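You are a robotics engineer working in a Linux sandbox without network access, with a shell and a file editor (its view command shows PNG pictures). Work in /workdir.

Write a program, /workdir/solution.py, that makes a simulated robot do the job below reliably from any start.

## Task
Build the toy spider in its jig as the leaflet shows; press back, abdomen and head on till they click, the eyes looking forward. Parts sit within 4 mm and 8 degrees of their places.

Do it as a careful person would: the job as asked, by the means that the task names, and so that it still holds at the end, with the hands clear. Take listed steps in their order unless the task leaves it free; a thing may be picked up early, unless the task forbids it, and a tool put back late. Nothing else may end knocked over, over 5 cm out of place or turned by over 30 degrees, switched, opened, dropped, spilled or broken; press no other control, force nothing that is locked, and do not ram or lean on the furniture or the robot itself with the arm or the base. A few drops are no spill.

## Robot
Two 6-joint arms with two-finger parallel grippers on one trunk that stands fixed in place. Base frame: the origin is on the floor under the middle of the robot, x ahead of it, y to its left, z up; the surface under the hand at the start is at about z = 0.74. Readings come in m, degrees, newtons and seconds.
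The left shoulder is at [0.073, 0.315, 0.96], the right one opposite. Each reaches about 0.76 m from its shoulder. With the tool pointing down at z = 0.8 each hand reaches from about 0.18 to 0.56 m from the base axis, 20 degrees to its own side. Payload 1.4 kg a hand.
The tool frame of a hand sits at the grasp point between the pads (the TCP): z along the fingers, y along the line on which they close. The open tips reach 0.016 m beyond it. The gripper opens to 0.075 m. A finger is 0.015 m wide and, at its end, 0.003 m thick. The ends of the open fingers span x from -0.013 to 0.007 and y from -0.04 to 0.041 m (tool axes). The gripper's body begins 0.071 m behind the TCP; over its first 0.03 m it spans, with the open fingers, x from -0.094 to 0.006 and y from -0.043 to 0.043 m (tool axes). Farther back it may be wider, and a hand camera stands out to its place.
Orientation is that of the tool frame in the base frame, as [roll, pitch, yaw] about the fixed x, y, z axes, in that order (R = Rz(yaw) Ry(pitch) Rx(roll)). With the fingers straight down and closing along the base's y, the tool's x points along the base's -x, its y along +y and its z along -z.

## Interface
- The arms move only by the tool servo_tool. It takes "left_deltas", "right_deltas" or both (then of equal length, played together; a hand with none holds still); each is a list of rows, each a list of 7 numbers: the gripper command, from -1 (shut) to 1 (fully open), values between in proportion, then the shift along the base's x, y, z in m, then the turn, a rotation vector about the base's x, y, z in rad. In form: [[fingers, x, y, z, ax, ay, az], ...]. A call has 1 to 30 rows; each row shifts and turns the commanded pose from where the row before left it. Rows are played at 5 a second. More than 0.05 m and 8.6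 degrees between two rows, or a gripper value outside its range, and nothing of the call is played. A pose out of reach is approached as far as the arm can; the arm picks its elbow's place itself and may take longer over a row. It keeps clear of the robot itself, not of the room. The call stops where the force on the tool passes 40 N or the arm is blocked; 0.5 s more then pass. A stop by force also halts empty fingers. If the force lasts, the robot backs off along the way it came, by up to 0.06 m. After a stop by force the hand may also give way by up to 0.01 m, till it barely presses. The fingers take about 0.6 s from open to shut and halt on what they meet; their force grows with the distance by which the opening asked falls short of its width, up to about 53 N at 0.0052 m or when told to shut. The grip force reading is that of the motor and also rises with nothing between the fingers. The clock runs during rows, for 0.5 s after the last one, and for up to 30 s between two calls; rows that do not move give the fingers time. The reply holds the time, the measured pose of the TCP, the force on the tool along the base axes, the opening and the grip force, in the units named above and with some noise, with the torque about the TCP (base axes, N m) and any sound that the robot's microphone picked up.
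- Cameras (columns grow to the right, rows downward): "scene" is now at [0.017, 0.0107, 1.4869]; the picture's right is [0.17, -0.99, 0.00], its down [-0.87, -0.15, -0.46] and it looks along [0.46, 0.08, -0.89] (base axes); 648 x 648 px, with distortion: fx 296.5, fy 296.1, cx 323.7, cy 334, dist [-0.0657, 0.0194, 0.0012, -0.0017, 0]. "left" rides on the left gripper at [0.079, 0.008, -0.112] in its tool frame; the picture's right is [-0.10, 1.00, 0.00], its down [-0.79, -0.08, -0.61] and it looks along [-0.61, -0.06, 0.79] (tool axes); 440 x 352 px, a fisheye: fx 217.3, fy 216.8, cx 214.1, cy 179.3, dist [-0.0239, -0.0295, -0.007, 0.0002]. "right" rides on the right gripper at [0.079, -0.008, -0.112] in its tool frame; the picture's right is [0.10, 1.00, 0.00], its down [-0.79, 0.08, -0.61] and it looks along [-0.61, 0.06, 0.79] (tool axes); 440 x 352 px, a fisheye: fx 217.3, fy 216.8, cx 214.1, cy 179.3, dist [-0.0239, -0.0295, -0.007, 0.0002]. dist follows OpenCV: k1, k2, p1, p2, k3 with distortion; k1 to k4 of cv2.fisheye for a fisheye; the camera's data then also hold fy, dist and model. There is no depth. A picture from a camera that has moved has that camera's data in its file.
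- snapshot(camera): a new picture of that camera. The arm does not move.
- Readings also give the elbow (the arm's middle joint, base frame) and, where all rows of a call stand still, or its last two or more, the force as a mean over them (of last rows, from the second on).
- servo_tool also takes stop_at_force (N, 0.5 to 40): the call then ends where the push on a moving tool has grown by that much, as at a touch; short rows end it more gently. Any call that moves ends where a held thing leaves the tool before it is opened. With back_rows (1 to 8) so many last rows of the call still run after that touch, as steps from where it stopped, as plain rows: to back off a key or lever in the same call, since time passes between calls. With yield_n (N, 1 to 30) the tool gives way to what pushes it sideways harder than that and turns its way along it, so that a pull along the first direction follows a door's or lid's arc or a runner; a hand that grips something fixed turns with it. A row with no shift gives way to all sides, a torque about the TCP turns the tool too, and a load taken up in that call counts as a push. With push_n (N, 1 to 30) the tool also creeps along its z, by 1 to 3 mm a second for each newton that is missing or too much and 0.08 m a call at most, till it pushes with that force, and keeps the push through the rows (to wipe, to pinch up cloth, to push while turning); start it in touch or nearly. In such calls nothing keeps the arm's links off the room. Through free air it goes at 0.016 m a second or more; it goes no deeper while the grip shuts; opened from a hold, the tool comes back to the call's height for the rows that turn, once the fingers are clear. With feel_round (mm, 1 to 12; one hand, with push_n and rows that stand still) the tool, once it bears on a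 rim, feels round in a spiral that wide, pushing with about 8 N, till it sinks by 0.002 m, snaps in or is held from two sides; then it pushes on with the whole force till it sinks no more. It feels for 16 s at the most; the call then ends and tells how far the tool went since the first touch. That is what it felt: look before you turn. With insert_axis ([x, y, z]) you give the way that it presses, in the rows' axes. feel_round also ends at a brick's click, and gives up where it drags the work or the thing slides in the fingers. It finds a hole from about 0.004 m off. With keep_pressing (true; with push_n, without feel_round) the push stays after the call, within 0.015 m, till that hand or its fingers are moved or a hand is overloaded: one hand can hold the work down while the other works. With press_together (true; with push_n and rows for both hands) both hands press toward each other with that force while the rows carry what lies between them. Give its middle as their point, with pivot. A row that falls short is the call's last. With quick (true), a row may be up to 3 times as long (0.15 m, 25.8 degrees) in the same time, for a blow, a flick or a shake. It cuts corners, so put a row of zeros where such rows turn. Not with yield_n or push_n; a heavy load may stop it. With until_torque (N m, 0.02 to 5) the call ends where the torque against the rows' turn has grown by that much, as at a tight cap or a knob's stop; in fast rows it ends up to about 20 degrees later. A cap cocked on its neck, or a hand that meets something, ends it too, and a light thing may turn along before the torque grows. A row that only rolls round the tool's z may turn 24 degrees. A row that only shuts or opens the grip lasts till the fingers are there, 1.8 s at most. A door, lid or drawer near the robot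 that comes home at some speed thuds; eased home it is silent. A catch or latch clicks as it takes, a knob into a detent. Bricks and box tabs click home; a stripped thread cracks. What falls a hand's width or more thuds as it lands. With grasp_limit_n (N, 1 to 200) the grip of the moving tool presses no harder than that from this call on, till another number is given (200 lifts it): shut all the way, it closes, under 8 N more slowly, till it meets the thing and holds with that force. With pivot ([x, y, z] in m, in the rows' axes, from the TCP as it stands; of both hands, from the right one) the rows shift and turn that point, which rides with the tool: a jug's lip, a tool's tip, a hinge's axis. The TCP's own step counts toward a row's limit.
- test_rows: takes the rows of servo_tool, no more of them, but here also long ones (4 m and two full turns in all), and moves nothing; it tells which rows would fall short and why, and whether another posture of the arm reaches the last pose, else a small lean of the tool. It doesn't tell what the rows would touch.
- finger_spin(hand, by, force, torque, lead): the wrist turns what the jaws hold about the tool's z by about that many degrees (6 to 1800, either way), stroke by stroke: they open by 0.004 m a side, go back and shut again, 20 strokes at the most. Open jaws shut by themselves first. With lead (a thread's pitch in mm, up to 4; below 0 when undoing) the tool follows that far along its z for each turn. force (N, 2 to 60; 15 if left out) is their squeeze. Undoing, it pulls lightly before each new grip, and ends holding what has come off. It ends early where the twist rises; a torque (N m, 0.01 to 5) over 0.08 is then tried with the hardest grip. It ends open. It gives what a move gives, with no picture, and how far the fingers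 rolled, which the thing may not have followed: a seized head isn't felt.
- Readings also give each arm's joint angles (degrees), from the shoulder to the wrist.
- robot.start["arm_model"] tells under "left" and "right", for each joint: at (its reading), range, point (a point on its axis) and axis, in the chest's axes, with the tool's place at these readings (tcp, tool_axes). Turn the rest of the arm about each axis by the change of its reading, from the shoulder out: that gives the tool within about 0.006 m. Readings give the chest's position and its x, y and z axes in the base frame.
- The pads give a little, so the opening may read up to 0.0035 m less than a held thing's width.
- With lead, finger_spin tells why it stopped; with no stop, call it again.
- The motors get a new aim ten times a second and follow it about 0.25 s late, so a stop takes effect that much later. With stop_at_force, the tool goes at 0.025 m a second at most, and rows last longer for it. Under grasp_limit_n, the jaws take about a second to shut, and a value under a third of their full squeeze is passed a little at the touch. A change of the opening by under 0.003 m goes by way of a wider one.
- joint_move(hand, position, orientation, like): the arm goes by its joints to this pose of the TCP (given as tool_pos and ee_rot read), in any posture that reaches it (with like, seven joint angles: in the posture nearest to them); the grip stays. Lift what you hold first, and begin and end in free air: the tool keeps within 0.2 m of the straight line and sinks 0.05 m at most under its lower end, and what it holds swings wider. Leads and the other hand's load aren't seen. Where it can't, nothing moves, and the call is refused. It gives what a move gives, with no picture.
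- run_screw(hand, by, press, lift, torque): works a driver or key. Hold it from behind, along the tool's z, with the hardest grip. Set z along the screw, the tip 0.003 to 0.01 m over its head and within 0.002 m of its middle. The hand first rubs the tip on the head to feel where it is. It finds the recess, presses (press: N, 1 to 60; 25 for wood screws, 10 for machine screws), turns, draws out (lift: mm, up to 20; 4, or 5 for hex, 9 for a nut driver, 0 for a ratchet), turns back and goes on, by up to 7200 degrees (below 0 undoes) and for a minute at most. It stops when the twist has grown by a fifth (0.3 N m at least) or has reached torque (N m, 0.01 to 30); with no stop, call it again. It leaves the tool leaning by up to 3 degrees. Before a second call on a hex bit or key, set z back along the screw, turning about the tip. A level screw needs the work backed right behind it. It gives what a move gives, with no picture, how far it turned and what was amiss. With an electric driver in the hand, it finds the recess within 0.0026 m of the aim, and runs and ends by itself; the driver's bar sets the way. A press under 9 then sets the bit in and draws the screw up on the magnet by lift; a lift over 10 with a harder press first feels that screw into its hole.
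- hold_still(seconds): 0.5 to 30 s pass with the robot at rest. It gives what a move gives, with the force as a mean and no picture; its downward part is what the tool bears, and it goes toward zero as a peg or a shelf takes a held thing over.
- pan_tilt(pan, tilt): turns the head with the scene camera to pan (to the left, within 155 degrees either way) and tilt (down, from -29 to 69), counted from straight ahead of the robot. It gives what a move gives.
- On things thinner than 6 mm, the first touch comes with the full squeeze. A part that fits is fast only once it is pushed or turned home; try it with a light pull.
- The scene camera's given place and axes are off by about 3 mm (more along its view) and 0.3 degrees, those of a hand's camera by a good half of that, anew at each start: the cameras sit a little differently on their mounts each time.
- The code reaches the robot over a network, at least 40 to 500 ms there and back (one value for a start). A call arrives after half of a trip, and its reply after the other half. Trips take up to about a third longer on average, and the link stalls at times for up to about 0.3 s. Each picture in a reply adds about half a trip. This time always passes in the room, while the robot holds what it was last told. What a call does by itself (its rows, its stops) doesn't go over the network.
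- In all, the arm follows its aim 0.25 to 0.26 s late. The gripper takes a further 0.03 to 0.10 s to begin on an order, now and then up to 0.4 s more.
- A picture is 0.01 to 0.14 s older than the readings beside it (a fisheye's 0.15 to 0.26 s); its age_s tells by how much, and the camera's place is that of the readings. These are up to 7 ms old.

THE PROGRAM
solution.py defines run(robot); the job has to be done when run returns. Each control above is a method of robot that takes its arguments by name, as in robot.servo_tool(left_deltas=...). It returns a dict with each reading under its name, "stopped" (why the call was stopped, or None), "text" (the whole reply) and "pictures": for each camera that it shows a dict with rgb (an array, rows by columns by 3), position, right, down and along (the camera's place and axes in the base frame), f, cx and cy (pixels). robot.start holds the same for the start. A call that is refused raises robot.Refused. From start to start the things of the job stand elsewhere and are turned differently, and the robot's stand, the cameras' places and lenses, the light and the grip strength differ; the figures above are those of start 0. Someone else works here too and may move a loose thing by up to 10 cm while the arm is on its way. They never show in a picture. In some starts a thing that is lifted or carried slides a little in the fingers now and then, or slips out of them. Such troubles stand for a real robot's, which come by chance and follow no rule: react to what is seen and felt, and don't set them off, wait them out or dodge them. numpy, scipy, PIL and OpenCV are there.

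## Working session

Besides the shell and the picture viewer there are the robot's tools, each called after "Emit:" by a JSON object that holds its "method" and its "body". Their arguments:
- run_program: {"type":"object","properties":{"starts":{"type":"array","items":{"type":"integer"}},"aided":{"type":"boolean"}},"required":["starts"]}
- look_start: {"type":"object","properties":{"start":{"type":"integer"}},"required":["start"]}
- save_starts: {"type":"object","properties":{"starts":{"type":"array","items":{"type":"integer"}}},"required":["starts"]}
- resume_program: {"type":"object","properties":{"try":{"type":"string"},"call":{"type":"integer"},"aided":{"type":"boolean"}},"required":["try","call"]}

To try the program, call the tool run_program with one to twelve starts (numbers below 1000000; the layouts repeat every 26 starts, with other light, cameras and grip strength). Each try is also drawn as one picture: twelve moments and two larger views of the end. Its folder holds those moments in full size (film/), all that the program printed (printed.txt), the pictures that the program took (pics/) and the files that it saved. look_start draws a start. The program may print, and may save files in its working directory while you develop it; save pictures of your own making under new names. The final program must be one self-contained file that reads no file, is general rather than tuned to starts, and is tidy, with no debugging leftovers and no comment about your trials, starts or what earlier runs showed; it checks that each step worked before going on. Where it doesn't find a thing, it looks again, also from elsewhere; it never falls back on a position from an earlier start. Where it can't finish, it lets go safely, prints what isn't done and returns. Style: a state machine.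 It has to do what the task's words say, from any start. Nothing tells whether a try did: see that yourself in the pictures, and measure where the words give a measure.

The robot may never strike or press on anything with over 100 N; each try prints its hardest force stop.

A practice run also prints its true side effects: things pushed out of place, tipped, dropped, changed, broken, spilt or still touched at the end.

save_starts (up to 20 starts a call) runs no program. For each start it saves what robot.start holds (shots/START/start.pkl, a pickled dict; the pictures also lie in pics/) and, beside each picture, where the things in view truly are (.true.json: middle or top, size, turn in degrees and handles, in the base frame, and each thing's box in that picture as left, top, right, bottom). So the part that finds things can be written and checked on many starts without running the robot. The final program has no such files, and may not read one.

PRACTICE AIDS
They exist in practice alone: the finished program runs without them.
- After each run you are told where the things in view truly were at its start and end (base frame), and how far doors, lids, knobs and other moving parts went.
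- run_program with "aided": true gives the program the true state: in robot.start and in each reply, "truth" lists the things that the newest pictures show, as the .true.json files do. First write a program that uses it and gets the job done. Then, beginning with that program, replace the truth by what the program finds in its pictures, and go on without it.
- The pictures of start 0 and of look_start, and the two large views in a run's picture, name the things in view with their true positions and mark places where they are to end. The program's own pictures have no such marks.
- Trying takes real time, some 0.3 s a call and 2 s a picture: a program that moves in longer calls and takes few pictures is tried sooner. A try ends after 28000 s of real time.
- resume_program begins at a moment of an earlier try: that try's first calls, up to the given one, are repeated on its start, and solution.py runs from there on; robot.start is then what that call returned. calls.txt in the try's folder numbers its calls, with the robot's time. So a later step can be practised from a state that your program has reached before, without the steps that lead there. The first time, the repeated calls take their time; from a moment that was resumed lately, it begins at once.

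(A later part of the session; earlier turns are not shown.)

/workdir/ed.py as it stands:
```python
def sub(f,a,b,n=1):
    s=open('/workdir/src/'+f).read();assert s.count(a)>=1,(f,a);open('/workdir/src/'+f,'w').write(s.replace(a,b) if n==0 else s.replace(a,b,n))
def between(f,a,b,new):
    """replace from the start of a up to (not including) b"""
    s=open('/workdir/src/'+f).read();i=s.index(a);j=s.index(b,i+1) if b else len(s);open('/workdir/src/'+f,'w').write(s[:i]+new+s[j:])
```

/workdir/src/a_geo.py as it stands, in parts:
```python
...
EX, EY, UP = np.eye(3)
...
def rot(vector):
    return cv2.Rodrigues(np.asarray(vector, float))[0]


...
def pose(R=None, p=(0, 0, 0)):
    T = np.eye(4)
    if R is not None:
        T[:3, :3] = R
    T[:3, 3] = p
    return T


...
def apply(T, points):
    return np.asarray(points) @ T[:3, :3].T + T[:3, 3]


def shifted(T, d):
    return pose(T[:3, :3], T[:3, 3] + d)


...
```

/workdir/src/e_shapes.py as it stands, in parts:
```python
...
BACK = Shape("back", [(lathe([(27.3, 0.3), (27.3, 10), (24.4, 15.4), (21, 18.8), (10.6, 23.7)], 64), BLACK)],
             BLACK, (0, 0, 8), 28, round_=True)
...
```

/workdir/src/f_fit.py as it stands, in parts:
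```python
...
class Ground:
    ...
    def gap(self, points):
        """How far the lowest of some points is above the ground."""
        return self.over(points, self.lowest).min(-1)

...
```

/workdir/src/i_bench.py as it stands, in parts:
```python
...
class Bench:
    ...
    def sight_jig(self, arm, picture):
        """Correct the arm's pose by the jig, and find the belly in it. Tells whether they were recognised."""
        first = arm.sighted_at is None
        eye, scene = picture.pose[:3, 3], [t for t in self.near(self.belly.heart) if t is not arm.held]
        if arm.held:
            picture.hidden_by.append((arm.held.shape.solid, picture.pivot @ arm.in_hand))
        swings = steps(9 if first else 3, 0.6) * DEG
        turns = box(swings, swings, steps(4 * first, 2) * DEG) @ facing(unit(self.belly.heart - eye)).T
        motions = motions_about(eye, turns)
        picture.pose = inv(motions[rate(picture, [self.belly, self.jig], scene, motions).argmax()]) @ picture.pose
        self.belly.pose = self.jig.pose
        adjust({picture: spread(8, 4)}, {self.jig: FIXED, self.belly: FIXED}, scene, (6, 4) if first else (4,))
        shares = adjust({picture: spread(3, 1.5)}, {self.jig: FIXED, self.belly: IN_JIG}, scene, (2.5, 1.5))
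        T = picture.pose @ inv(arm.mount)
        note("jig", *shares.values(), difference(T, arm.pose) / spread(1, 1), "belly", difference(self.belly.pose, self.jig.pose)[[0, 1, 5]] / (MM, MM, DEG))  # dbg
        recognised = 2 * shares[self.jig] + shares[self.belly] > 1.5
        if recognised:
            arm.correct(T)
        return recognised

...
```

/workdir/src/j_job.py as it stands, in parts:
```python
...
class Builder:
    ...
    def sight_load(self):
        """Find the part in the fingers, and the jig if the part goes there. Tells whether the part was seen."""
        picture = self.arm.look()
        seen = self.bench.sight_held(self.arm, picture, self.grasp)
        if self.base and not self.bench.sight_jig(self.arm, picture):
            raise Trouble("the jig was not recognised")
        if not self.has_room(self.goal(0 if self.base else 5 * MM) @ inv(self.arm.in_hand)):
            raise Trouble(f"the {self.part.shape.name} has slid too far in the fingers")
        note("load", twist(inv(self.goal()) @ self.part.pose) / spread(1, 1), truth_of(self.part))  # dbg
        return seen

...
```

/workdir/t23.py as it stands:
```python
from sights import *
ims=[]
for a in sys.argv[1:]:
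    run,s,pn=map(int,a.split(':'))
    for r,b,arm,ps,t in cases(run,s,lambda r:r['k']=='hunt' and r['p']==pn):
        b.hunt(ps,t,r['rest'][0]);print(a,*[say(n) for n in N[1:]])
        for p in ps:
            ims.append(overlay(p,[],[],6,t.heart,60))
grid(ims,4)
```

View /workdir/runs/025_start7/film.png

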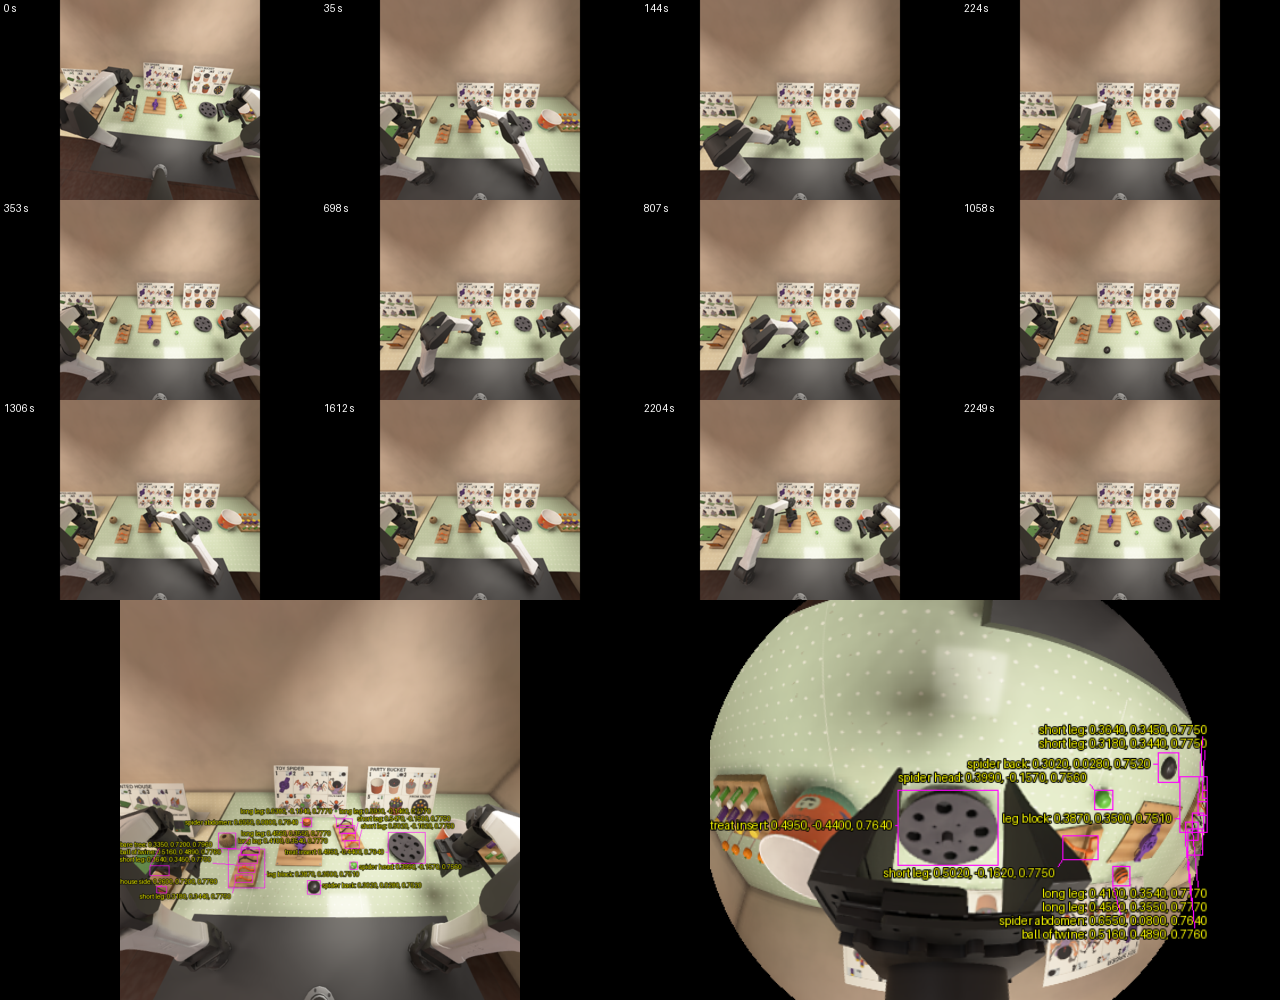

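```bash
cd /workdir && cat src/f_fit.py && cat sights.py && cat t15h.py
```

```text
# ---------------------------------------------------------------- finding things in pictures

def spread(shift, turn):
    """Standard deviations of a pose, from mm and degrees (one number or one for each axis)."""
    return np.maximum(np.r_[np.broadcast_to(shift, 3) * MM, np.broadcast_to(turn, 3) * DEG], 1e-7)


FIXED = spread(0, 0)
EDGE_NOISE = 0.8    # pixels; generous, since neighbouring samples err alike


def outline_of(picture, thing, scene, most=500):
    others = solids_in(picture, [t for t in scene if t is not thing])
    return Outline(picture, thing.shape.solid, inv(picture.pose) @ thing.pose, others, most)


def adjust(views, things, scene, reaches=(3, 1.5, 1.5)):
    """Move cameras and things till the things' outlines lie on the edges in the pictures.

    `views` and `things` map each picture and thing to the spread of its present pose; the rest of
    `scene` only hides them. Returns, for each thing, the share of its outline that was found.
    """
    movers = {**views, **things}
    first = {m: m.pose for m in movers}
    columns = {m: np.arange(6) + 6 * i for i, m in enumerate(movers)}
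    prior = np.concatenate(list(movers.values())) ** -2
    scene = list(things) + [t for t in scene if t not in things]
    for reach in reaches:
        outlines = {(v, t): outline_of(v, t, scene) for v in views for t in things}
        for (view, thing), outline in outlines.items():
            outline.match(inv(view.pose) @ thing.pose, reach)
        for _ in range(4):
            gone = np.concatenate([twist(inv(first[m] @ m.pivot) @ m.pose @ m.pivot) for m in movers])
            H, g = np.diag(prior), prior * gone
            for (view, thing), outline in outlines.items():
                T = inv(view.pose) @ thing.pose
                misses, points = outline.misses(T), apply(T, outline.points)
                slope = np.stack([outline.misses(shifted(T, 1e-5 * e)) - misses for e in np.eye(3)], 1) / 1e-5
                J = np.hstack([sign * np.c_[slope @ F[:3, :3], np.cross(points - F[:3, 3], slope) @ F[:3, :3]]
                               for sign, F in ((-1, view.pivot), (1, T @ thing.pivot))])
                weight = outline.weight / (1 + (3 * misses / reach) ** 2) / EDGE_NOISE ** 2
                both = np.r_[columns[view], columns[thing]]
                H[np.ix_(both, both)] += J.T @ (J * weight[:, None])
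                g[both] += J.T @ (weight * misses)
            step = -np.linalg.solve(H, g)
            for m in movers:
                m.pose = m.pose @ m.pivot @ nudge(step[columns[m]]) @ inv(m.pivot)
    trace(outlines)  # dbg
    return {t: sum(outlines[v, t].hits(inv(v.pose) @ t.pose, min(1, *reaches)) for v in views)
            / (5 + sum(len(outlines[v, t]) for v in views)) for t in things}


def rate(picture, things, scene, motions, blur=1.5, most=60):
    """How well the things would suit the picture after each of many small motions in the room."""
    to_camera = inv(picture.pose)
    scene = list(things) + [t for t in scene if t not in things]
    return np.mean([outline_of(picture, t, scene, most).scores(to_camera @ motions @ t.pose, blur) for t in things], 0)


def steps(span, step):
    return np.arange(-int(span / step), int(span / step) + 1) * step


def motions_about(point, turns, shifts=(0, 0, 0)):
    """Every combination of a turn (rotation vectors) about a point and a shift."""
    R = Rotation.from_rotvec(np.reshape(turns, (-1, 3))).as_matrix()
    shifts = np.reshape(shifts, (-1, 3))
    motions = np.tile(np.eye(4), (len(R), len(shifts), 1, 1))
    motions[..., :3, :3] = R[:, None]
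    motions[..., :3, 3] = (point - R @ point)[:, None] + shifts
    return motions.reshape(-1, 4, 4)


def slides(point, span, step, turn=0.0, turn_step=1.0):
    """Motions on the table: shifts in mm, and turns in degrees about a point."""
    along = steps(span, step) * MM
    return motions_about(point, np.outer(steps(turn, turn_step) * DEG, UP), box(along, along, (0,)))


def snap_to(picture, things, scene, motions, blur=1.5):
    """Give the things whichever of the motions suits the picture best."""
    scores = rate(picture, things, scene, motions, blur)
    for thing in things:
        thing.pose = motions[scores.argmax()] @ thing.pose
    return scores.max()


def table_tint(picture, scene):
    """The tint of the table cloth, where the things of a scene leave it bare."""
    spots = apply(inv(picture.pose), box(steps(0.26, 0.02) + 0.48, steps(0.4, 0.02), (TABLE_Z,)))
    pixels = picture.project(spots)
    bare = picture.covers(pixels) & (cast(solids_in(picture, scene), unit(spots))[2] < 0)
    return np.median(picture.sample(picture.tints(1.0), pixels[bare]), axis=0) if bare.any() else TINTS[TABLE]


def looks(tints, colour):
    """A mask of the pixels that may have this colour, from their tints less that of the table."""
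    light, red, blue = np.moveaxis(tints, -1, 0)
    masks = {WOOD: (red > 0.13) & (blue < 0.05), BROWN: (red > 0.13) & (blue < 0.05) & (light < -0.15),
             ORANGE: (red > 0.4) & (blue < 0.05), BLACK: (np.abs(red - 0.15) < 0.3) & (light < -0.25),
             PURPLE: (red > 0.15) & (blue > 0.25), GREEN: (red < -0.15) & (blue < -0.12)}
    return masks[colour].astype(np.float32)


def solids_in(picture, scene):
    return [(t.shape.solid, inv(picture.pose) @ t.pose) for t in scene] + picture.hidden_by


def best_apart(scores, items, alike, keep):
    """The few best items of which no two are alike."""
    chosen, order = [], np.argsort(-np.asarray(scores))
    while len(order) and len(chosen) < keep:
        chosen.append(items[order[0]])
        order = order[~alike(items[order], chosen[-1])]
    return chosen


def sweep(picture, shape, scene, step, turn_step, keep=4):
    """Seek an upright thing anywhere on the table, in steps of mm and degrees; returns the best few."""
    to_camera = inv(picture.pose)
    mask = looks(picture.tints(1.0) - table_tint(picture, scene), shape.colour)
    places = box(steps(0.34, step * MM) + 0.5, steps(0.66, step * MM), (TABLE_Z + shape.heart[2],))
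    for radius, count, least, most in ((0.2, 3, 0.3, 1), (0.55, 8, 0.5, 1), (1.7, 12, 0, 0.5)):
        spots = picture.project(apply(to_camera, places[:, None] + ring(radius * shape.radius, n=count)))
        share = (picture.sample(mask, spots) * picture.covers(spots)).mean(1)
        places = places[(share >= least) & (share <= most)]
    depth, colour, _ = cast(solids_in(picture, scene), unit(apply(to_camera, places)))
    places = places[(depth > norm(apply(to_camera, places))) & (colour != shape.colour)]
    tiles, found = np.floor(places[:, :2] / 0.15) @ (1, 100), []
    turns = np.outer(steps(0 if shape.round else 2, 1) * turn_step * DEG, UP)
    for tile in np.unique(tiles):
        here = places[tiles == tile]
        middle = here.mean(0)
        motions = motions_about(middle, turns, here - middle)
        for yaw in np.arange(0, 1 if shape.round else 360, 5 * turn_step) * DEG:
            T = upright(middle, yaw) @ pose(p=-shape.heart)
            scores = rate(picture, [Thing(shape, T)], scene, motions, most=40)
            found += [(scores[i], Thing(shape, motions[i] @ T)) for i in np.argsort(-scores)[:40]]
    best = []
    for _, thing in sorted(found, key=lambda item: -item[0]):
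        if len(best) < keep and all(norm(thing.heart - b.heart) > 0.025 or thing.pose[:3, 0] @ b.pose[:3, 0] < 0.5
                                    for b in best):
            best.append(thing)
    return best


def directions(count):
    """Unit vectors spread evenly to all sides."""
    z, turn = 1 - (2 * np.arange(count) + 1) / count, np.arange(count) * np.pi * (3 - 5 ** 0.5)
    return np.c_[np.sqrt(1 - z * z) * np.cos(turn), np.sqrt(1 - z * z) * np.sin(turn), z]


class Ground:
    """The heights of the table and of the firm things on it, round a place."""

    CELL, SPAN = 2 * MM, 0.32

    def __init__(self, scene, around):
        along, eye = steps(self.SPAN, self.CELL), np.r_[around[:2], 100]
        self.corner = around[:2] + along[0]
        rays = unit(box(along, along, (TABLE_Z - eye[2],)))
        depth = cast([(t.shape.solid, shifted(t.pose, -eye)) for t in scene if t.shape in FIRM], rays)[0]
        heights = np.maximum(eye[2] + depth * rays[:, 2], TABLE_Z).reshape(len(along), -1).T.astype(np.float32)
        self.lowest, self.highest = cv2.erode(heights, np.ones((5, 5))), cv2.dilate(heights, np.ones((3, 3)))

    def over(self, points, heights):
        return points[..., 2] - Picture.sample(heights, (points[..., :2] - self.corner) / self.CELL)

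    def gap(self, points):
        """How far the lowest of some points is above the ground."""
        return self.over(points, self.lowest).min(-1)

    def unrest(self, points):
        """How deep a part with these points has sunk in, or how far its middle would fall as it drops or topples."""
        offsets = points[:, :2] - points[:, :2].mean(0)
        planes = ConvexHull(np.c_[offsets, self.over(points, self.highest)]).equations
        planes = planes[planes[:, 2] < -1e-3]
        return max(-self.gap(points), (-planes[:, 3] / planes[:, 2]).max())


def pattern(shape):
    """Pairs of points (from the heart) across the edges of stripes, eyes and hole, and the steps of tint there."""
    ways = directions(1500 if shape in (ABDOMEN, HEAD) else 1)
    depth, colour = map(np.concatenate, zip(*(shape.solid.cast(shape.heart + 0.1 * way, -way[None]) for way in ways)))
    points = (0.1 - depth[:, None]) * ways
    pairs = np.argwhere((np.abs(norm(points[:, None] - points) - 3.2 * MM) < 0.6 * MM) & (colour[:, None] < colour))
    a, b = pairs[::1 + len(pairs) // 200].T
    return points[[a, b]], TINTS[colour[a]] - TINTS[colour[b]]


class Hunt:
    """Seeks a part that may lie any way up, by its colours in pictures from several places."""

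    def __init__(self, pictures, shape, scene, around):
        self.pictures, self.shape, self.scene, self.around = pictures, shape, scene, around
        self.points, self.pattern = thinned(shape.cloud, 6 * MM) - shape.heart, pattern(shape)
        self.ground, self.masks = Ground(scene, around), []
        for picture in pictures:
            shade = tint(cv2.medianBlur(picture.rgb.astype(np.uint8), 1 + 4 * int(shape.radius / MM)))
            shade[..., 1:] = table_tint(picture, scene)[1:]
            mask, strict = (looks((picture.tints(1.0) - shade) / scale, shape.colour) for scale in (1.0, 1.5))
            rows, cols = np.nonzero(mask)
            if len(rows):
                pixels = np.c_[cols, rows]
                known = cast(solids_in(picture, scene), picture.rays(pixels))[1]
                free = ~np.isin(known, (shape.colour, DARK_PURPLE, PAPER, BROWN, ROBOT)) & picture.covers(pixels, 12)
                mask[rows, cols] = free * np.maximum(strict[rows, cols], np.where(known == TABLE, 0.8, 0.4))
            self.masks.append(cv2.GaussianBlur(mask, (0, 0), 1.5))

    def colour_at(self, points):
        """From -1 to 1, in each picture, whether some points of the room show the part's colour."""
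        return np.array([2 * picture.sample(mask, picture.project(apply(inv(picture.pose), points))) - 1
                         for picture, mask in zip(self.pictures, self.masks)])

    def suits(self, turns, hearts, firmness=1 / 30):
        """How well the part's colours suit the pictures at many poses, less so much for each mm in the ground."""
        if self.shape in (ABDOMEN, HEAD):
            return np.mean([self.pattern_shows(picture, turns, hearts) for picture in self.pictures], 0)
        points = self.points @ turns.transpose(0, 2, 1) + hearts[:, None]
        return self.colour_at(points).mean((0, 2)) + firmness * np.minimum(self.ground.gap(points) / MM + 4, 0)

    def pattern_shows(self, picture, turns, hearts):
        pairs, step = self.pattern
        points = np.einsum("tij,spj->spti", turns, pairs)
        a, b = picture.sample(picture.tints(0.7), picture.project(apply(inv(picture.pose), points + hearts)))
        shown = np.clip(2 * unit(points[0]) @ unit(picture.pose[:3, 3] - hearts[0]) - 0.4, 0, 1)
        return 4 * (shown * (likeness(a - b, step) - 0.2)).mean(0)

    def hearts(self):
        """The likeliest places of the part's heart."""
        places = box(self.around[0] + steps(0.2, 3 * MM), self.around[1] + steps(0.2, 3 * MM),
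                     TABLE_Z + np.arange(0.8 * min(self.shape.radius, self.shape.heart[2]), 0.07, 3 * MM))
        ways, radius = directions(14), self.shape.radius
        places = places[np.max([self.colour_at(places + 0.2 * radius * way) for way in ways[::3]], 0).min(0) > -0.3]
        scores = self.colour_at(places[:, None] + radius * np.vstack([0.5 * ways, 0.9 * directions(40)])).mean(2).min(0)
        good = scores > max(-0.15, scores.max(initial=0) - 0.8)
        hearts = best_apart(scores[good], places[good], lambda a, b: norm(a - b) < 1.2 * radius, 12)
        return hearts if self.shape.is_leg else [self.centred(heart) for heart in hearts[:2]]

    def centred(self, heart):
        """The middle of a round part's outline."""
        guess = Thing(self.shape, pose(p=heart - self.shape.heart))
        adjust({picture: FIXED for picture in self.pictures}, {guess: spread(4, 0)}, self.scene, (5, 3, 2))
        return guess.heart

    def poses(self):
        """The likeliest poses of the part: some any way up, some standing, some lying on a side or face down."""
        spins = [rot(UP * spin * DEG) for spin in range(0, 1 if self.shape.round else 360, 12)]
        hearts, chosen = self.hearts(), []
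        for ups, keep in ((directions(250), 8), ([UP], 2), ([EY], 3), ([-EY], 3)):
            turns = np.array([spin @ facing(up).T for up in ups for spin in spins])
            found = [self.climb(R, heart) for heart in hearts for R in self.best_turns(turns, heart)]
            chosen += [T for _, T in sorted(found, key=lambda item: -item[0])[:keep]]
        if self.shape is HEAD:      # face down, only its outline tells how it is turned
            chosen += [pose(R, heart - R @ HEAD.heart) for heart in hearts[:1] for R in spins[::2] @ facing(-EX).T]
        return chosen

    def best_turns(self, turns, heart):
        keep = 3 if self.shape.is_leg else 8
        return best_apart(self.suits(turns, heart[None]), turns, lambda a, b: (a * b).sum((1, 2)) > 2.5, keep)

    def climb(self, R, heart):
        """Improve a pose by ever smaller steps."""
        ways = np.vstack([np.zeros(6), np.eye(6), -np.eye(6)])
        for size in np.repeat((1, 0.5, 0.25), (5, 4, 3)):
            tried = ways * spread(2 * size, 5 * size)
            turns, hearts = Rotation.from_rotvec(tried[:, 3:]).as_matrix() @ R, heart + tried[:, :3]
            scores = self.suits(turns, hearts)
            R, heart = turns[scores.argmax()], hearts[scores.argmax()]
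        return scores.max(), pose(R, heart - R @ self.shape.heart)


"""rebuild the stored sightings with the present source"""
from dev import *
import dev,types
np.set_printoptions(precision=1,suppress=True,linewidth=200)
SH={s.name:s for s in vars(dev).values() if isinstance(s,Shape)}
N=[];TR={}
dev.note=lambda *a:N.append(a)
exec(open('src/z_log.py').read().split('def truth_of')[1].split('\n\n\n')[0].join(['def truth_of','']).replace('LOG[-1][1].get("truth", [])','(TR["t"] or [])'));dev.truth_of=truth_of
def say(a): return ' '.join(f'{x:.2f}' if isinstance(x,(float,np.floating)) else str(x) for x in a)
def cases(run,start,pick=lambda r:True):
    d=f'runs/{run:03d}_start{start}';L=load(run,start);P=pics(L)
    for r in pickle.load(open(d+'/sights.pkl','rb')):
        r['p']=r['pics'][-1][0];i=r['thing'] if r['thing'] is not None else r.get('arm',{}).get('held');r['name']=r['things'][i][0] if i is not None else ''
        if not pick(r): continue
        b=Bench();b.missing=[]
        for n,T,pv,_,pl in r['things']: t=Thing(SH[n],T);t.pivot=pv;t.place=pl;b.things.append(t)
        for t,x in zip(b.things,r['things']): t.base=None if x[3] is None else b.things[x[3]]
        b.belly,b.jig=b.things[:2];b.leaflet=Thing(LEAFLET,r['leaflet']);arm=None;ps=[]
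        if 'arm' in r:
            arm=Arm(types.SimpleNamespace(start=L[0][1]),r['arm']['name']);vars(arm).update({k:v.copy() if isinstance(v,np.ndarray) else v for k,v in r['arm'].items()});arm.held=None if arm.held is None else b.things[arm.held]
        for num,T,pv,hb in r['pics']:
            p=Picture(P[num][1]);p.pose,p.pivot=T,pv;p.hidden_by=[(s.solid,X) for (s,_),X in zip(hand_parts(0)[:3],hb)];ps.append(p)
        TR['t']=r['truth'];del N[:]
        yield r,b,arm,ps,None if i is None else b.things[i]
def runs(*rs):
    return [(int(d[5:8]),int(d.split('start')[1])) for r in rs for d in sorted(glob.glob(f'runs/{int(r):03d}_*')) if glob.glob(d+'/sights.pkl')]
def overlay(p,things,scene=(),f=4,around=None,w=100):
    im=zoom((255*(p.rgb/255.)**.75).astype(np.uint8),f)
    for t in things:
        o=outline_of(p,t,list(scene));T=inv(p.pose)@t.pose;o.match(T,1.5);ok=(np.abs(o.misses(T))<1)&(o.weight>.2)
        for q,k in zip(p.project(apply(T,o.points)),ok): cv2.circle(im,tuple(np.round((q+.5)*f-.5).astype(int)),1,(0,255,255) if k else (255,0,0),-1)
    if around is not None:
        u,v=p.project(apply(inv(p.pose),around));im=im[max(0,int((v-w/2)*f)):int((v+w/2)*f),max(0,int((u-w/2)*f)):int((u+w/2)*f)]
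    return im
"""t15.py RUNS: re-run hunts of round parts, compare tilt"""
from sights import *
import multiprocessing as mp,re
def one(a):
    out=[]
    for r,b,arm,ps,t in cases(*a,lambda r:r['k']=='hunt' and r['name']=='head' and r['result']):
        t0=time.time();ok=b.hunt(ps,t,r['rest'][0]);l=[x for x in r['truth'] or [] if x['name'].endswith(t.shape.name)]
        h=[x for x in N if x[0]=='hunt'][0][1]
        out.append(f"p{r['p']}{t.shape.name[0]} {tilt(t.pose)/DEG if ok else -1:.0f}/{l[0]['tilt'] if l else '-'} s{h[0][1] if h else 0} {time.time()-t0:.0f}s;")
    return a,' '.join(out)
for o in mp.Pool(2).imap(one,runs(*sys.argv[1:])): print(*o)
```

```bash
cd /workdir && cat src/e_shapes.py && sed -n 536,600p runs/025_start7/notes.txt
```

```text
# ---------------------------------------------------------------- the shapes of the kit and the hand (mm)

TABLE_Z = 0.74
TAB = 11 * MM                       # how far a leg's tab reaches into its socket
HIP = np.array([13.2, 0, 1.8])      # where a leg's thigh begins
LEAFLET_SIZE = np.array([140.0, 210, 265])      # how far it leans back, half its width, its height


def lathe(profile, n=48):
    return np.vstack([ring(radius, z, n) for radius, z in profile])


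class Shape:
    """A kind of thing. `heart` is the point by which it is sought, `radius` its reach round that point."""

    def __init__(self, name, pieces, colour=ROBOT, heart=(0, 0, 0), radius=0, step=1.2, round_=False, ankle=None):
        self.name, self.solid, self.colour, self.round = name, Solid(pieces, step), colour, round_
        self.heart, self.radius, self.is_leg = np.array(heart) * MM, radius * MM, ankle is not None
        self.ankle = ankle * MM if self.is_leg else None
        self.cloud = thinned(self.solid.points, 3 * MM)
        self.rests = (EY, -EY) if self.is_leg else (UP,)        # what points up when it is laid down

    def tipping_axis(self, rest, up):
        """The axis that turns one upward direction toward another; a leg turns over with its knee on top."""
        return unit(np.cross(rest, UP if self.is_leg else up) + 1e-6 * EX)


def leg_shape(name, colour, knee, ankle, foot):
    """A leg in the x-z plane; the origin is where its tab meets the hip plate."""
    knee, ankle, foot = (np.array([x, 0, z]) for x, z in (knee, ankle, foot))
    pieces = [box((-3.9, 15), (-3.1, 3.1), (0, 5.3)), box((-3.8, 3.8), (-3.1, 3.1), (-TAB / MM, 1)),
              rod(HIP, knee, 3), drum(7, -5.5, 5.5, 24)[:, (0, 2, 1)] + knee,
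              rod(knee, ankle, 3), ball(3.9) + ankle, rod(ankle, foot, 2.7)]
    return Shape(name, [(piece, colour) for piece in pieces], colour, knee, 7, 1.0, ankle=ankle)


def eyes(profile):
    """Two discs on the face of the head, which looks along x."""
    turns = [rot(UP * side * 26.7 * DEG) @ rot(EY * 70.8 * DEG) for side in (-1, 1)]
    return [lathe(profile, 24) @ R.T + (0, 0, 16.9) for R in turns]


def head_shape():
    pieces = [(lathe([(10.4, 0), (16.4, 10.3), (17.2, 18.7), (14.7, 26), (12, 29.5), (4, 33.2)]), GREEN),
              (PEG_HOLE, DARK_GREEN)]
    pieces += [(disc, WHITE) for disc in eyes([(5.7, 16.2), (5.7, 17.3), (5.3, 18.2)])]
    pieces += [(disc, BLACK) for disc in eyes([(2.3, 18.2), (2.3, 18.7)])]
    return Shape("head", pieces, GREEN, (0, 0, 17.5), 17, 0.8)


def abdomen_shape():
    radii, heights = (10.7, 23, 25, 23.2, 18.7, 8.2), (0, 11.4, 24.7, 32.8, 41.5, 48)
    bands, pieces = (0, 14.8, 19.2, 26, 30.4, 37, 41.5, 48), [(PEG_HOLE, DARK_ORANGE)]
    for low, high, colour in zip(bands, bands[1:], itertools.cycle((ORANGE, BLACK))):
        levels = np.unique(np.clip(heights, low, high))
        pieces.append((lathe(zip(np.interp(levels, heights, radii), levels)), colour))
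    return Shape("abdomen", pieces, ORANGE, (0, 0, 24), 25, round_=True)


def finger_shape(side):
    """The gripping face lies at y = 0."""
    levels = [box((back, front), (side * 0.7, side * thick), (z,)) for z, back, front, thick in (
        (16, -5.9, 2.9, 2), (13, -10.4, 5.6, 2.6), (-5, -24.4, 4.7, 6.2), (-22, -37, 4.7, 11.7),
        (-42, -60, 4.7, 20.3), (-62, -60, 4.7, 28))]
    return Shape("finger", [(np.vstack(part), ROBOT) for part in (levels[:3], levels[2:4], levels[3:])], step=1.5)


SOCKETS = {angle: upright(level(angle * DEG) * 23 * MM + UP * 22.1 * MM, angle * DEG)
           for angle in (45, 75, 105, 135, -45, -75, -105, -135)}
SLOTS = [upright(np.array([-39.8, y, 22]) * MM) for y in (69, 23, -23, -69)]
PEG_HOLE = drum(4.3, -0.02, 0.02, 24)

SHORT_LEG = leg_shape("short leg", ORANGE, (33.1, 35.7), (60.2, 15.4), (72.1, -13.9))
LONG_LEG = leg_shape("long leg", BLACK, (40.0, 39.9), (73.2, 15.3), (87.9, -13.7))
BACK = Shape("back", [(lathe([(27.3, 0.3), (27.3, 10), (24.4, 15.4), (21, 18.8), (10.6, 23.7)], 64), BLACK)],
             BLACK, (0, 0, 8), 28, round_=True)
ABDOMEN, HEAD = abdomen_shape(), head_shape()
BELLY = Shape("belly", [(piece, PURPLE) for piece in (
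    drum(32, 6, 22.1, 96), box((-64.3, 71.3), (-11.6, 11.6), (6, 18)), drum(12, 20, 29), drum(3.9, 20, 38, 16),
    drum(3.9, 10, 27, 16) + (-53, 0, 0), drum(3.9, 10, 27, 16) + (60, 0, 0))]
    + [(apply(T, box((-4.43, 4.43), (-3.42, 3.42), (-0.02, 0.02)) * MM) / MM, DARK_PURPLE) for T in SOCKETS.values()],
    PURPLE, (0, 0, 22), 32)
JIG = Shape("jig", [(piece, WOOD) for piece in (
    box((-105, 105), (-112, 112), (0, 6)), box((-71, -65.3), (-11, 11), (6, 12.4)),
    *(box(xs, (side * 12.5, side * 17.5), (6, 12.4)) for xs in ((-62, -43.5), (45.5, 69)) for side in (-1, 1)))],
    WOOD, step=4)
LEAFLET = Shape("leaflet", [(np.vstack([box((0, 2), (0,), (0,)) + LEAFLET_SIZE * (top, side, top)
                                        for top in (0, 1) for side in (-1, 1)]), PAPER)], PAPER, step=8)
RACK = Shape("rack", [(box((-60, 60), (-92, 92), (0, 5.1)), WOOD), (np.vstack(
    [drum(4, 0, 22, 16) + (x, y, 0) for x in (-53, -27.4) for y in (-85.8, 85.8)]), WOOD)], WOOD, (0, 0, 5), 75, 3)
TWINE = Shape("twine", [(ball(37, n=32) + (0, 0, 36), BROWN)], BROWN, (0, 0, 36), 37, 4, round_=True)
FINGERS = {side: finger_shape(side) for side in (-1, 1)}
PALM = Shape("palm", [(piece, ROBOT) for piece in (
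    box((-62, 7), (-40, 40), (-56, -72)), box((-94, 7), (-48, 48), (-68, -104)),
    drum(34, -205, -100, 12) + (-44.5, 0, 0))], step=8)
CAMERA = Shape("camera", [(rod((-15, 0, -135), (85, 0, -130), 9), ROBOT)] + [
    (drum(11, -24, 0, 12) @ rot(-37.6 * DEG * EY).T + (79, y, -112.6), ROBOT) for y in (-8, 8)], step=8)
FIRM = (JIG, BELLY, RACK)

# The leaflet's steps: each kind of part with its place on the belly.
STEPS = [(SHORT_LEG, SOCKETS[angle]) for angle in (75, 105, -75, -105)]
STEPS += [(LONG_LEG, SOCKETS[angle]) for angle in (-45, -135, 45, 135)]
STEPS += [(BACK, upright((0, 0, 29 * MM))), (ABDOMEN, upright((60 * MM, 0, 18 * MM))),
          (HEAD, upright((-53 * MM, 0, 18 * MM), np.pi))]


class Thing:
    """A shape at a pose in the room. That pose errs about `pivot`, which is given in the shape's frame."""

    def __init__(self, shape, T):
        self.shape, self.pose, self.pivot = shape, T, pose(p=shape.heart)
        self.base, self.place = None, None      # the rack or belly on which it sits, and its place there

    @property
    def heart(self):
        return apply(self.pose, self.shape.heart)

    def seat(self, base, place):
        self.base, self.place, self.pose, self.pivot = base, place, base.pose @ place, np.eye(4)


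c435 p102 STATE SEARCH t=1049
c442 p103 settle [ 3.  -5.7  8.8 -0.  -1.  -0. ] 1.80
c446 p104 settle [ 0.2 -3.7  4.   0.3 -0.2 -0.3] 1.70
c447 p105 align [ 0.   0.  -0.8] 180.28
c447 p105 hunt [(1.2, 0.91, 1, 6), (1.2, 0.91, 1, 6), (1.2, 0.91, 1, 6), (1.2, 0.91, 1, 6), (1.01, 0.71, 178, 19)]
c447 p105 FOUND 0.00 5.36 TRUE d[0.2 7.6 0.3] z0.752 dyaw -74 tilt 0
c447 p105 STATE CHOOSE t=1075
c447 p105 STATE PLAN t=1075
c449 p105 ===== back right True 17 56.00 40.00
c449 p105 STATE APPROACH t=1058
c453 p106 loose 0.97 back [ 0.   0.  -0.2 -0.1 -0.   0. ] part [-2.3  5.4  0.   0.   0.   0. ] TRUE d[2.5 2.2 0.3] z0.752 dyaw -74 tilt 0
c453 p106 STATE PICK t=1094
c454 p106 settle [-0.7 -1.5 -1.2  0.6 -0.1 -0. ] 0.50
c455 p107 loose 0.97 back [ 0.  -0.   0.2 -0.   0.1  0. ] part [ 0.9 -0.9  0.   0.   0.  -0. ] TRUE d[1.6 3.1 0.3] z0.752 dyaw -74 tilt 0
c455 p107 miss 2.34
c456 p107 settle [ 0.2 -0.5 -0.8 -0.2 -0.3 -0.2] 1.60
c456 p107 MISS 0.65
c457 p107 at grasp [ 0.2 -0.6 -0.2 -0.1 -0.3 -0.2] 1.10
c458 p107 closed 54.60 1.77
c458 p107 STATE LIFT t=1105
c460 p108 held 0.78 [-0.1 -0.  -0.4  0.4  0.5 -0. ] 54.60
c460 p108 lifted TRUE d[ 1.2  2.7 -0.7] z0.769 dyaw -74 tilt 0
c460 p108 STATE CARRY t=1108
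c463 p109 held 0.96 [-0.2 -0.1 -0.4  0.2  1.   0.2] 54.60
c463 p109 jig 0.82 0.10 [-0.6  0.5  1.2  0.2 -0.1  0.2] belly [0.1 0.8 0.5]
c463 p109 load [ 0.2 -1.4 54.7 -1.1 -0.6  1.4] TRUE d[2.1 6.1 0.3] z0.836 dyaw -74 tilt 1
c463 p109 STATE AIM t=1115
c464 p109 settle [-0.5 -0.4  0.6  0.2 -0.4 -0.1] 2.00
c465 p110 held 0.86 [-0.1 -0.1 -0.5  0.3  0.6  0.2] 54.60
c465 p110 jig 0.82 0.10 [ 0.7 -0.7  0.3 -0.2 -0.1 -0.2] belly [-0.4  0.3 -0.4]
c465 p110 load [-0.2  1.6 14.7  0.  -0.   0.7] TRUE d[2.8 5.7 0.3] z0.796 dyaw -73 tilt 1
c465 p110 miss 1.63
c466 p110 settle [ 0.1 -0.6  0.4  0.3 -0.1 -0.1] 1.90
c466 p110 MISS 0.56
c466 p110 STATE PRESS t=1123
c467 p110 PRESS 0 3.00 9.97 9.62
c469 p110 STATE AIM t=1129
c470 p110 settle [ 0.2  0.2 -0.3 -0.1  0.  -0.2] 1.50
c471 p111 held 0.86 [-0.1 -0.  -0.5  0.3  0.5  0.3] 54.60
c471 p111 jig 0.83 0.09 [-0.   0.1 -0.1  0.2 -0.2  0.1] belly [ 0.   0.8 -0.1]
c471 p111 load [ 1.3 -1.1 15.2  0.2  0.4 -0.2] TRUE d[ 2.4  6.4 -0.2] z0.796 dyaw -74 tilt 1
c471 p111 miss 0.71
c471 p111 MISS 0.71
c471 p111 STATE PRESS t=1132
c472 p111 PRESS 1 3.00 9.67 10.75
c474 p111 STATE AIM t=1138
c475 p111 settle [-0.8  1.6  1.9 -0.1 -0.1 -0. ] 0.80
c476 p112 held 0.81 [-0.1 -0.  -0.5  0.4  0.6  0.3] 54.60
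c476 p112 jig 0.83 0.09 [-0.5  0.2 -0.   0.  -0.  -0. ] belly [ 0.5  0.1 -0.2]
c476 p112 load [ 0.8 -0.1 13.1 -0.   0.   0.1] TRUE d[ 2.7  5.7 -0.1] z0.794 dyaw -74 tilt 1
c476 p112 miss 1.08
c477 p112 settle [ 1.   1.7  1.5 -0.  -0.1 -0. ] 0.70
c478 p112 settle [ 1.1 -1.1 -0.4 -0.  -0.  -0.1] 1.70
c479 p112 settle [ 0.8  0.7  1.7  0.1  0.1 -0.1] 1.20
c479 p112 MISS 1.26
c479 p112 STATE PRESS t=1152
c480 p112 PRESS 2 3.00 9.98 8.99
c481 p112 PRESS 2 0.00 9.33 11.90
c483 p112 STATE AIM t=1159
c484 p112 settle [ 0.3  0.5 -0.3 -0.2  0.1 -0.1] 1.80
c485 p113 held 0.85 [-0.1 -0.  -0.5  0.4  0.7  0.3] 54.60
c485 p113 jig 0.82 0.08 [-0.   0.1 -0.  -0.1  0.1  0. ] belly [ 0.2  0.1 -0.1]
c485 p113 load [ 2.1 -1.1 15.3 -0.   0.  -0.1] TRUE d[2.3 5.7 0.7] z0.797 dyaw -74 tilt 1
c485 p113 miss 0.44
c485 p113 MISS 0.44
```

```bash
cd /workdir && cp -r src old/src_ctx9a
grep -h " jig " runs/023_start*/notes.txt runs/022_start*/notes.txt | awk '{print $5, $4}' | sort -n | awk 'NR<=15{print} END{print NR}'
sed "s/r\['name'\]=='head' and r\['result'\]/r['name']=='back' and r['result']/" t15h.py > t15b.py
sed -i "s/s{h\[0\]\[1\] if h else 0}/s{h[0][1] if h else 0} u{h[0][3] if h else 0}/" t15b.py
time python3 t15b.py 22 23 24 25
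```

```text
0.33 0.92
0.41 0.94
0.43 0.93
0.44 0.92
0.44 0.94
0.45 0.94
0.48 0.91
0.49 0.89
0.50 0.87
0.50 0.90
0.50 0.91
0.52 0.92
0.52 0.97
0.53 0.91
0.55 0.92
1068
(22, 104) 
(22, 105) 
(22, 106) 
(22, 107) 
(22, 109) 
(22, 110) 
(22, 111) p72b 0/0 s0.94 u5 4s;
(22, 113) 
(22, 115) 
(22, 116) p68b 0/0 s0.98 u1 5s;
(22, 117) 
(22, 118) 
(23, 134) 
(23, 138) 
(23, 140) p72b 0/- s0.98 u0 6s;
(23, 145) 
(23, 146) p70b 0/- s0.98 u3 5s;
(23, 147) 
(23, 148) 
(23, 149) 
(23, 150) 
(23, 151) p74b 0/- s0.98 u0 5s;
(23, 152) 
(23, 153) 
(24, 0) p12b 0/0 s0.98 u0 6s;
(24, 12) p12b 0/7 s0.98 u0 4s;
(24, 15) p12b 0/0 s0.98 u1 6s;
(24, 18) p12b 0/0 s0.98 u1 4s;
(24, 21) p19b 0/0 s0.98 u1 4s;
(24, 3) p12b 0/0 s0.96 u4 4s;
(24, 6) p12b 0/0 s0.98 u1 5s;
(24, 9) p12b 0/0 s0.98 u1 5s;
(25, 1) p19b 0/0 s0.98 u0 6s;
(25, 10) p12b 0/0 s0.98 u0 6s;
(25, 13) p12b 0/7 s0.98 u0 5s;
(25, 16) p14b 155/28 s0.78 u5 9s; p20b 156/28 s0.78 u5 8s; p29b 177/180 s0.95 u3 9s; p44b 177/180 s0.98 u2 7s; p55b 162/180 s0.74 u3 7s; p65b 168/180 s0.68 u1 7s; p69b 176/180 s0.98 u2 7s; p81b 0/0 s0.97 u4 8s;
(25, 19) p12b 36/36 s0.97 u1 6s; p19b 0/0 s0.98 u1 6s;
(25, 22) p14b 0/6 s0.97 u2 8s;
(25, 4) p12b 0/0 s0.98 u1 5s;
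(25, 7) p23b 0/180 s0.64 u16 8s; p41b 174/180 s0.85 u4 8s; p48b 156/180 s0.63 u1 9s; p52b 160/180 s0.63 u2 7s; p56b 0/180 s0.6 u17 4s; p71b 0/180 s0.67 u18 5s; p76b 0/180 s0.7 u16 4s; p99b 180/180 s0.89 u3 4s; p105b 0/0 s0.91 u6 4s;
real	2m6.055s
user	3m45.516s
sys	0m7.867s
```

```bash
cd /workdir && python3 - <<'E'
from ed import *
sub('f_fit.py','''        return chosen

    def best_turns''','''        if self.shape is BACK:      # upside down, it is easily taken for upright and in the air
            overturned = [pose(rot(EX * np.pi), heart) for heart in hearts]
            chosen += [shifted(T, -UP * self.ground.gap(apply(T, BACK.cloud))) for T in overturned]
        return chosen

    def best_turns''')
E
time python3 t15b.py 25
```

```text
(25, 1) p19b 0/0 s0.98 u0 9s;
(25, 10) p12b 0/0 s0.98 u0 9s;
(25, 13) p12b 0/7 s0.98 u0 7s;
(25, 16) p14b 155/28 s0.78 u5 7s; p20b 157/28 s0.78 u5 7s; p29b 178/180 s0.95 u3 5s; p44b 177/180 s0.98 u2 5s; p55b 178/180 s0.98 u3 6s; p65b 176/180 s0.96 u1 6s; p69b 176/180 s0.98 u2 5s; p81b 0/0 s0.97 u4 5s;
(25, 19) p12b 36/36 s0.97 u1 8s; p19b 0/0 s0.98 u1 5s;
(25, 22) p14b 0/6 s0.97 u2 7s;
(25, 4) p12b 0/0 s0.98 u1 6s;
(25, 7) p23b 177/180 s0.9 u3 7s; p41b 177/180 s0.92 u4 6s; p48b 177/180 s0.85 u4 4s; p52b 177/180 s0.8 u4 4s; p56b 177/180 s0.83 u4 3s; p71b 178/180 s0.88 u4 3s; p76b 179/180 s0.95 u3 4s; p99b 180/180 s0.89 u3 6s; p105b 0/0 s0.91 u6 5s;
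real	1m28.409s
user	2m34.019s
sys	0m4.625s
```

```bash
cd /workdir && python3 - <<'E'
from ed import *
sub('i_bench.py','''recognised = 2 * shares[self.jig] + shares[self.belly] > 1.5''','''recognised = 2 * shares[self.jig] + shares[self.belly] > 1.5 and shares[self.belly] > 0.2''')
E
grep -n "the jig was not recognised" src/*.py; sed -i 's/"the jig was not recognised"/"the belly is not seen in its jig"/' src/j_job.py; python3 t23.py 25:16:14
```

```text
src/j_job.py:140:            raise Trouble("the jig was not recognised")
src/j_job.py:208:        raise Trouble("the jig was not recognised")
25:16:14 hunt [(0.92, 0.78, 155, 5), (0.9, 0.77, 155, 5), (0.9, 0.76, 152, 6), (0.89, 0.76, 154, 5), (0.89, 0.75, 152, 6)] FOUND 154.91 4.96 TRUE d[-1.6  2.8  8.8] z0.786 dyaw -98 tilt 28
```

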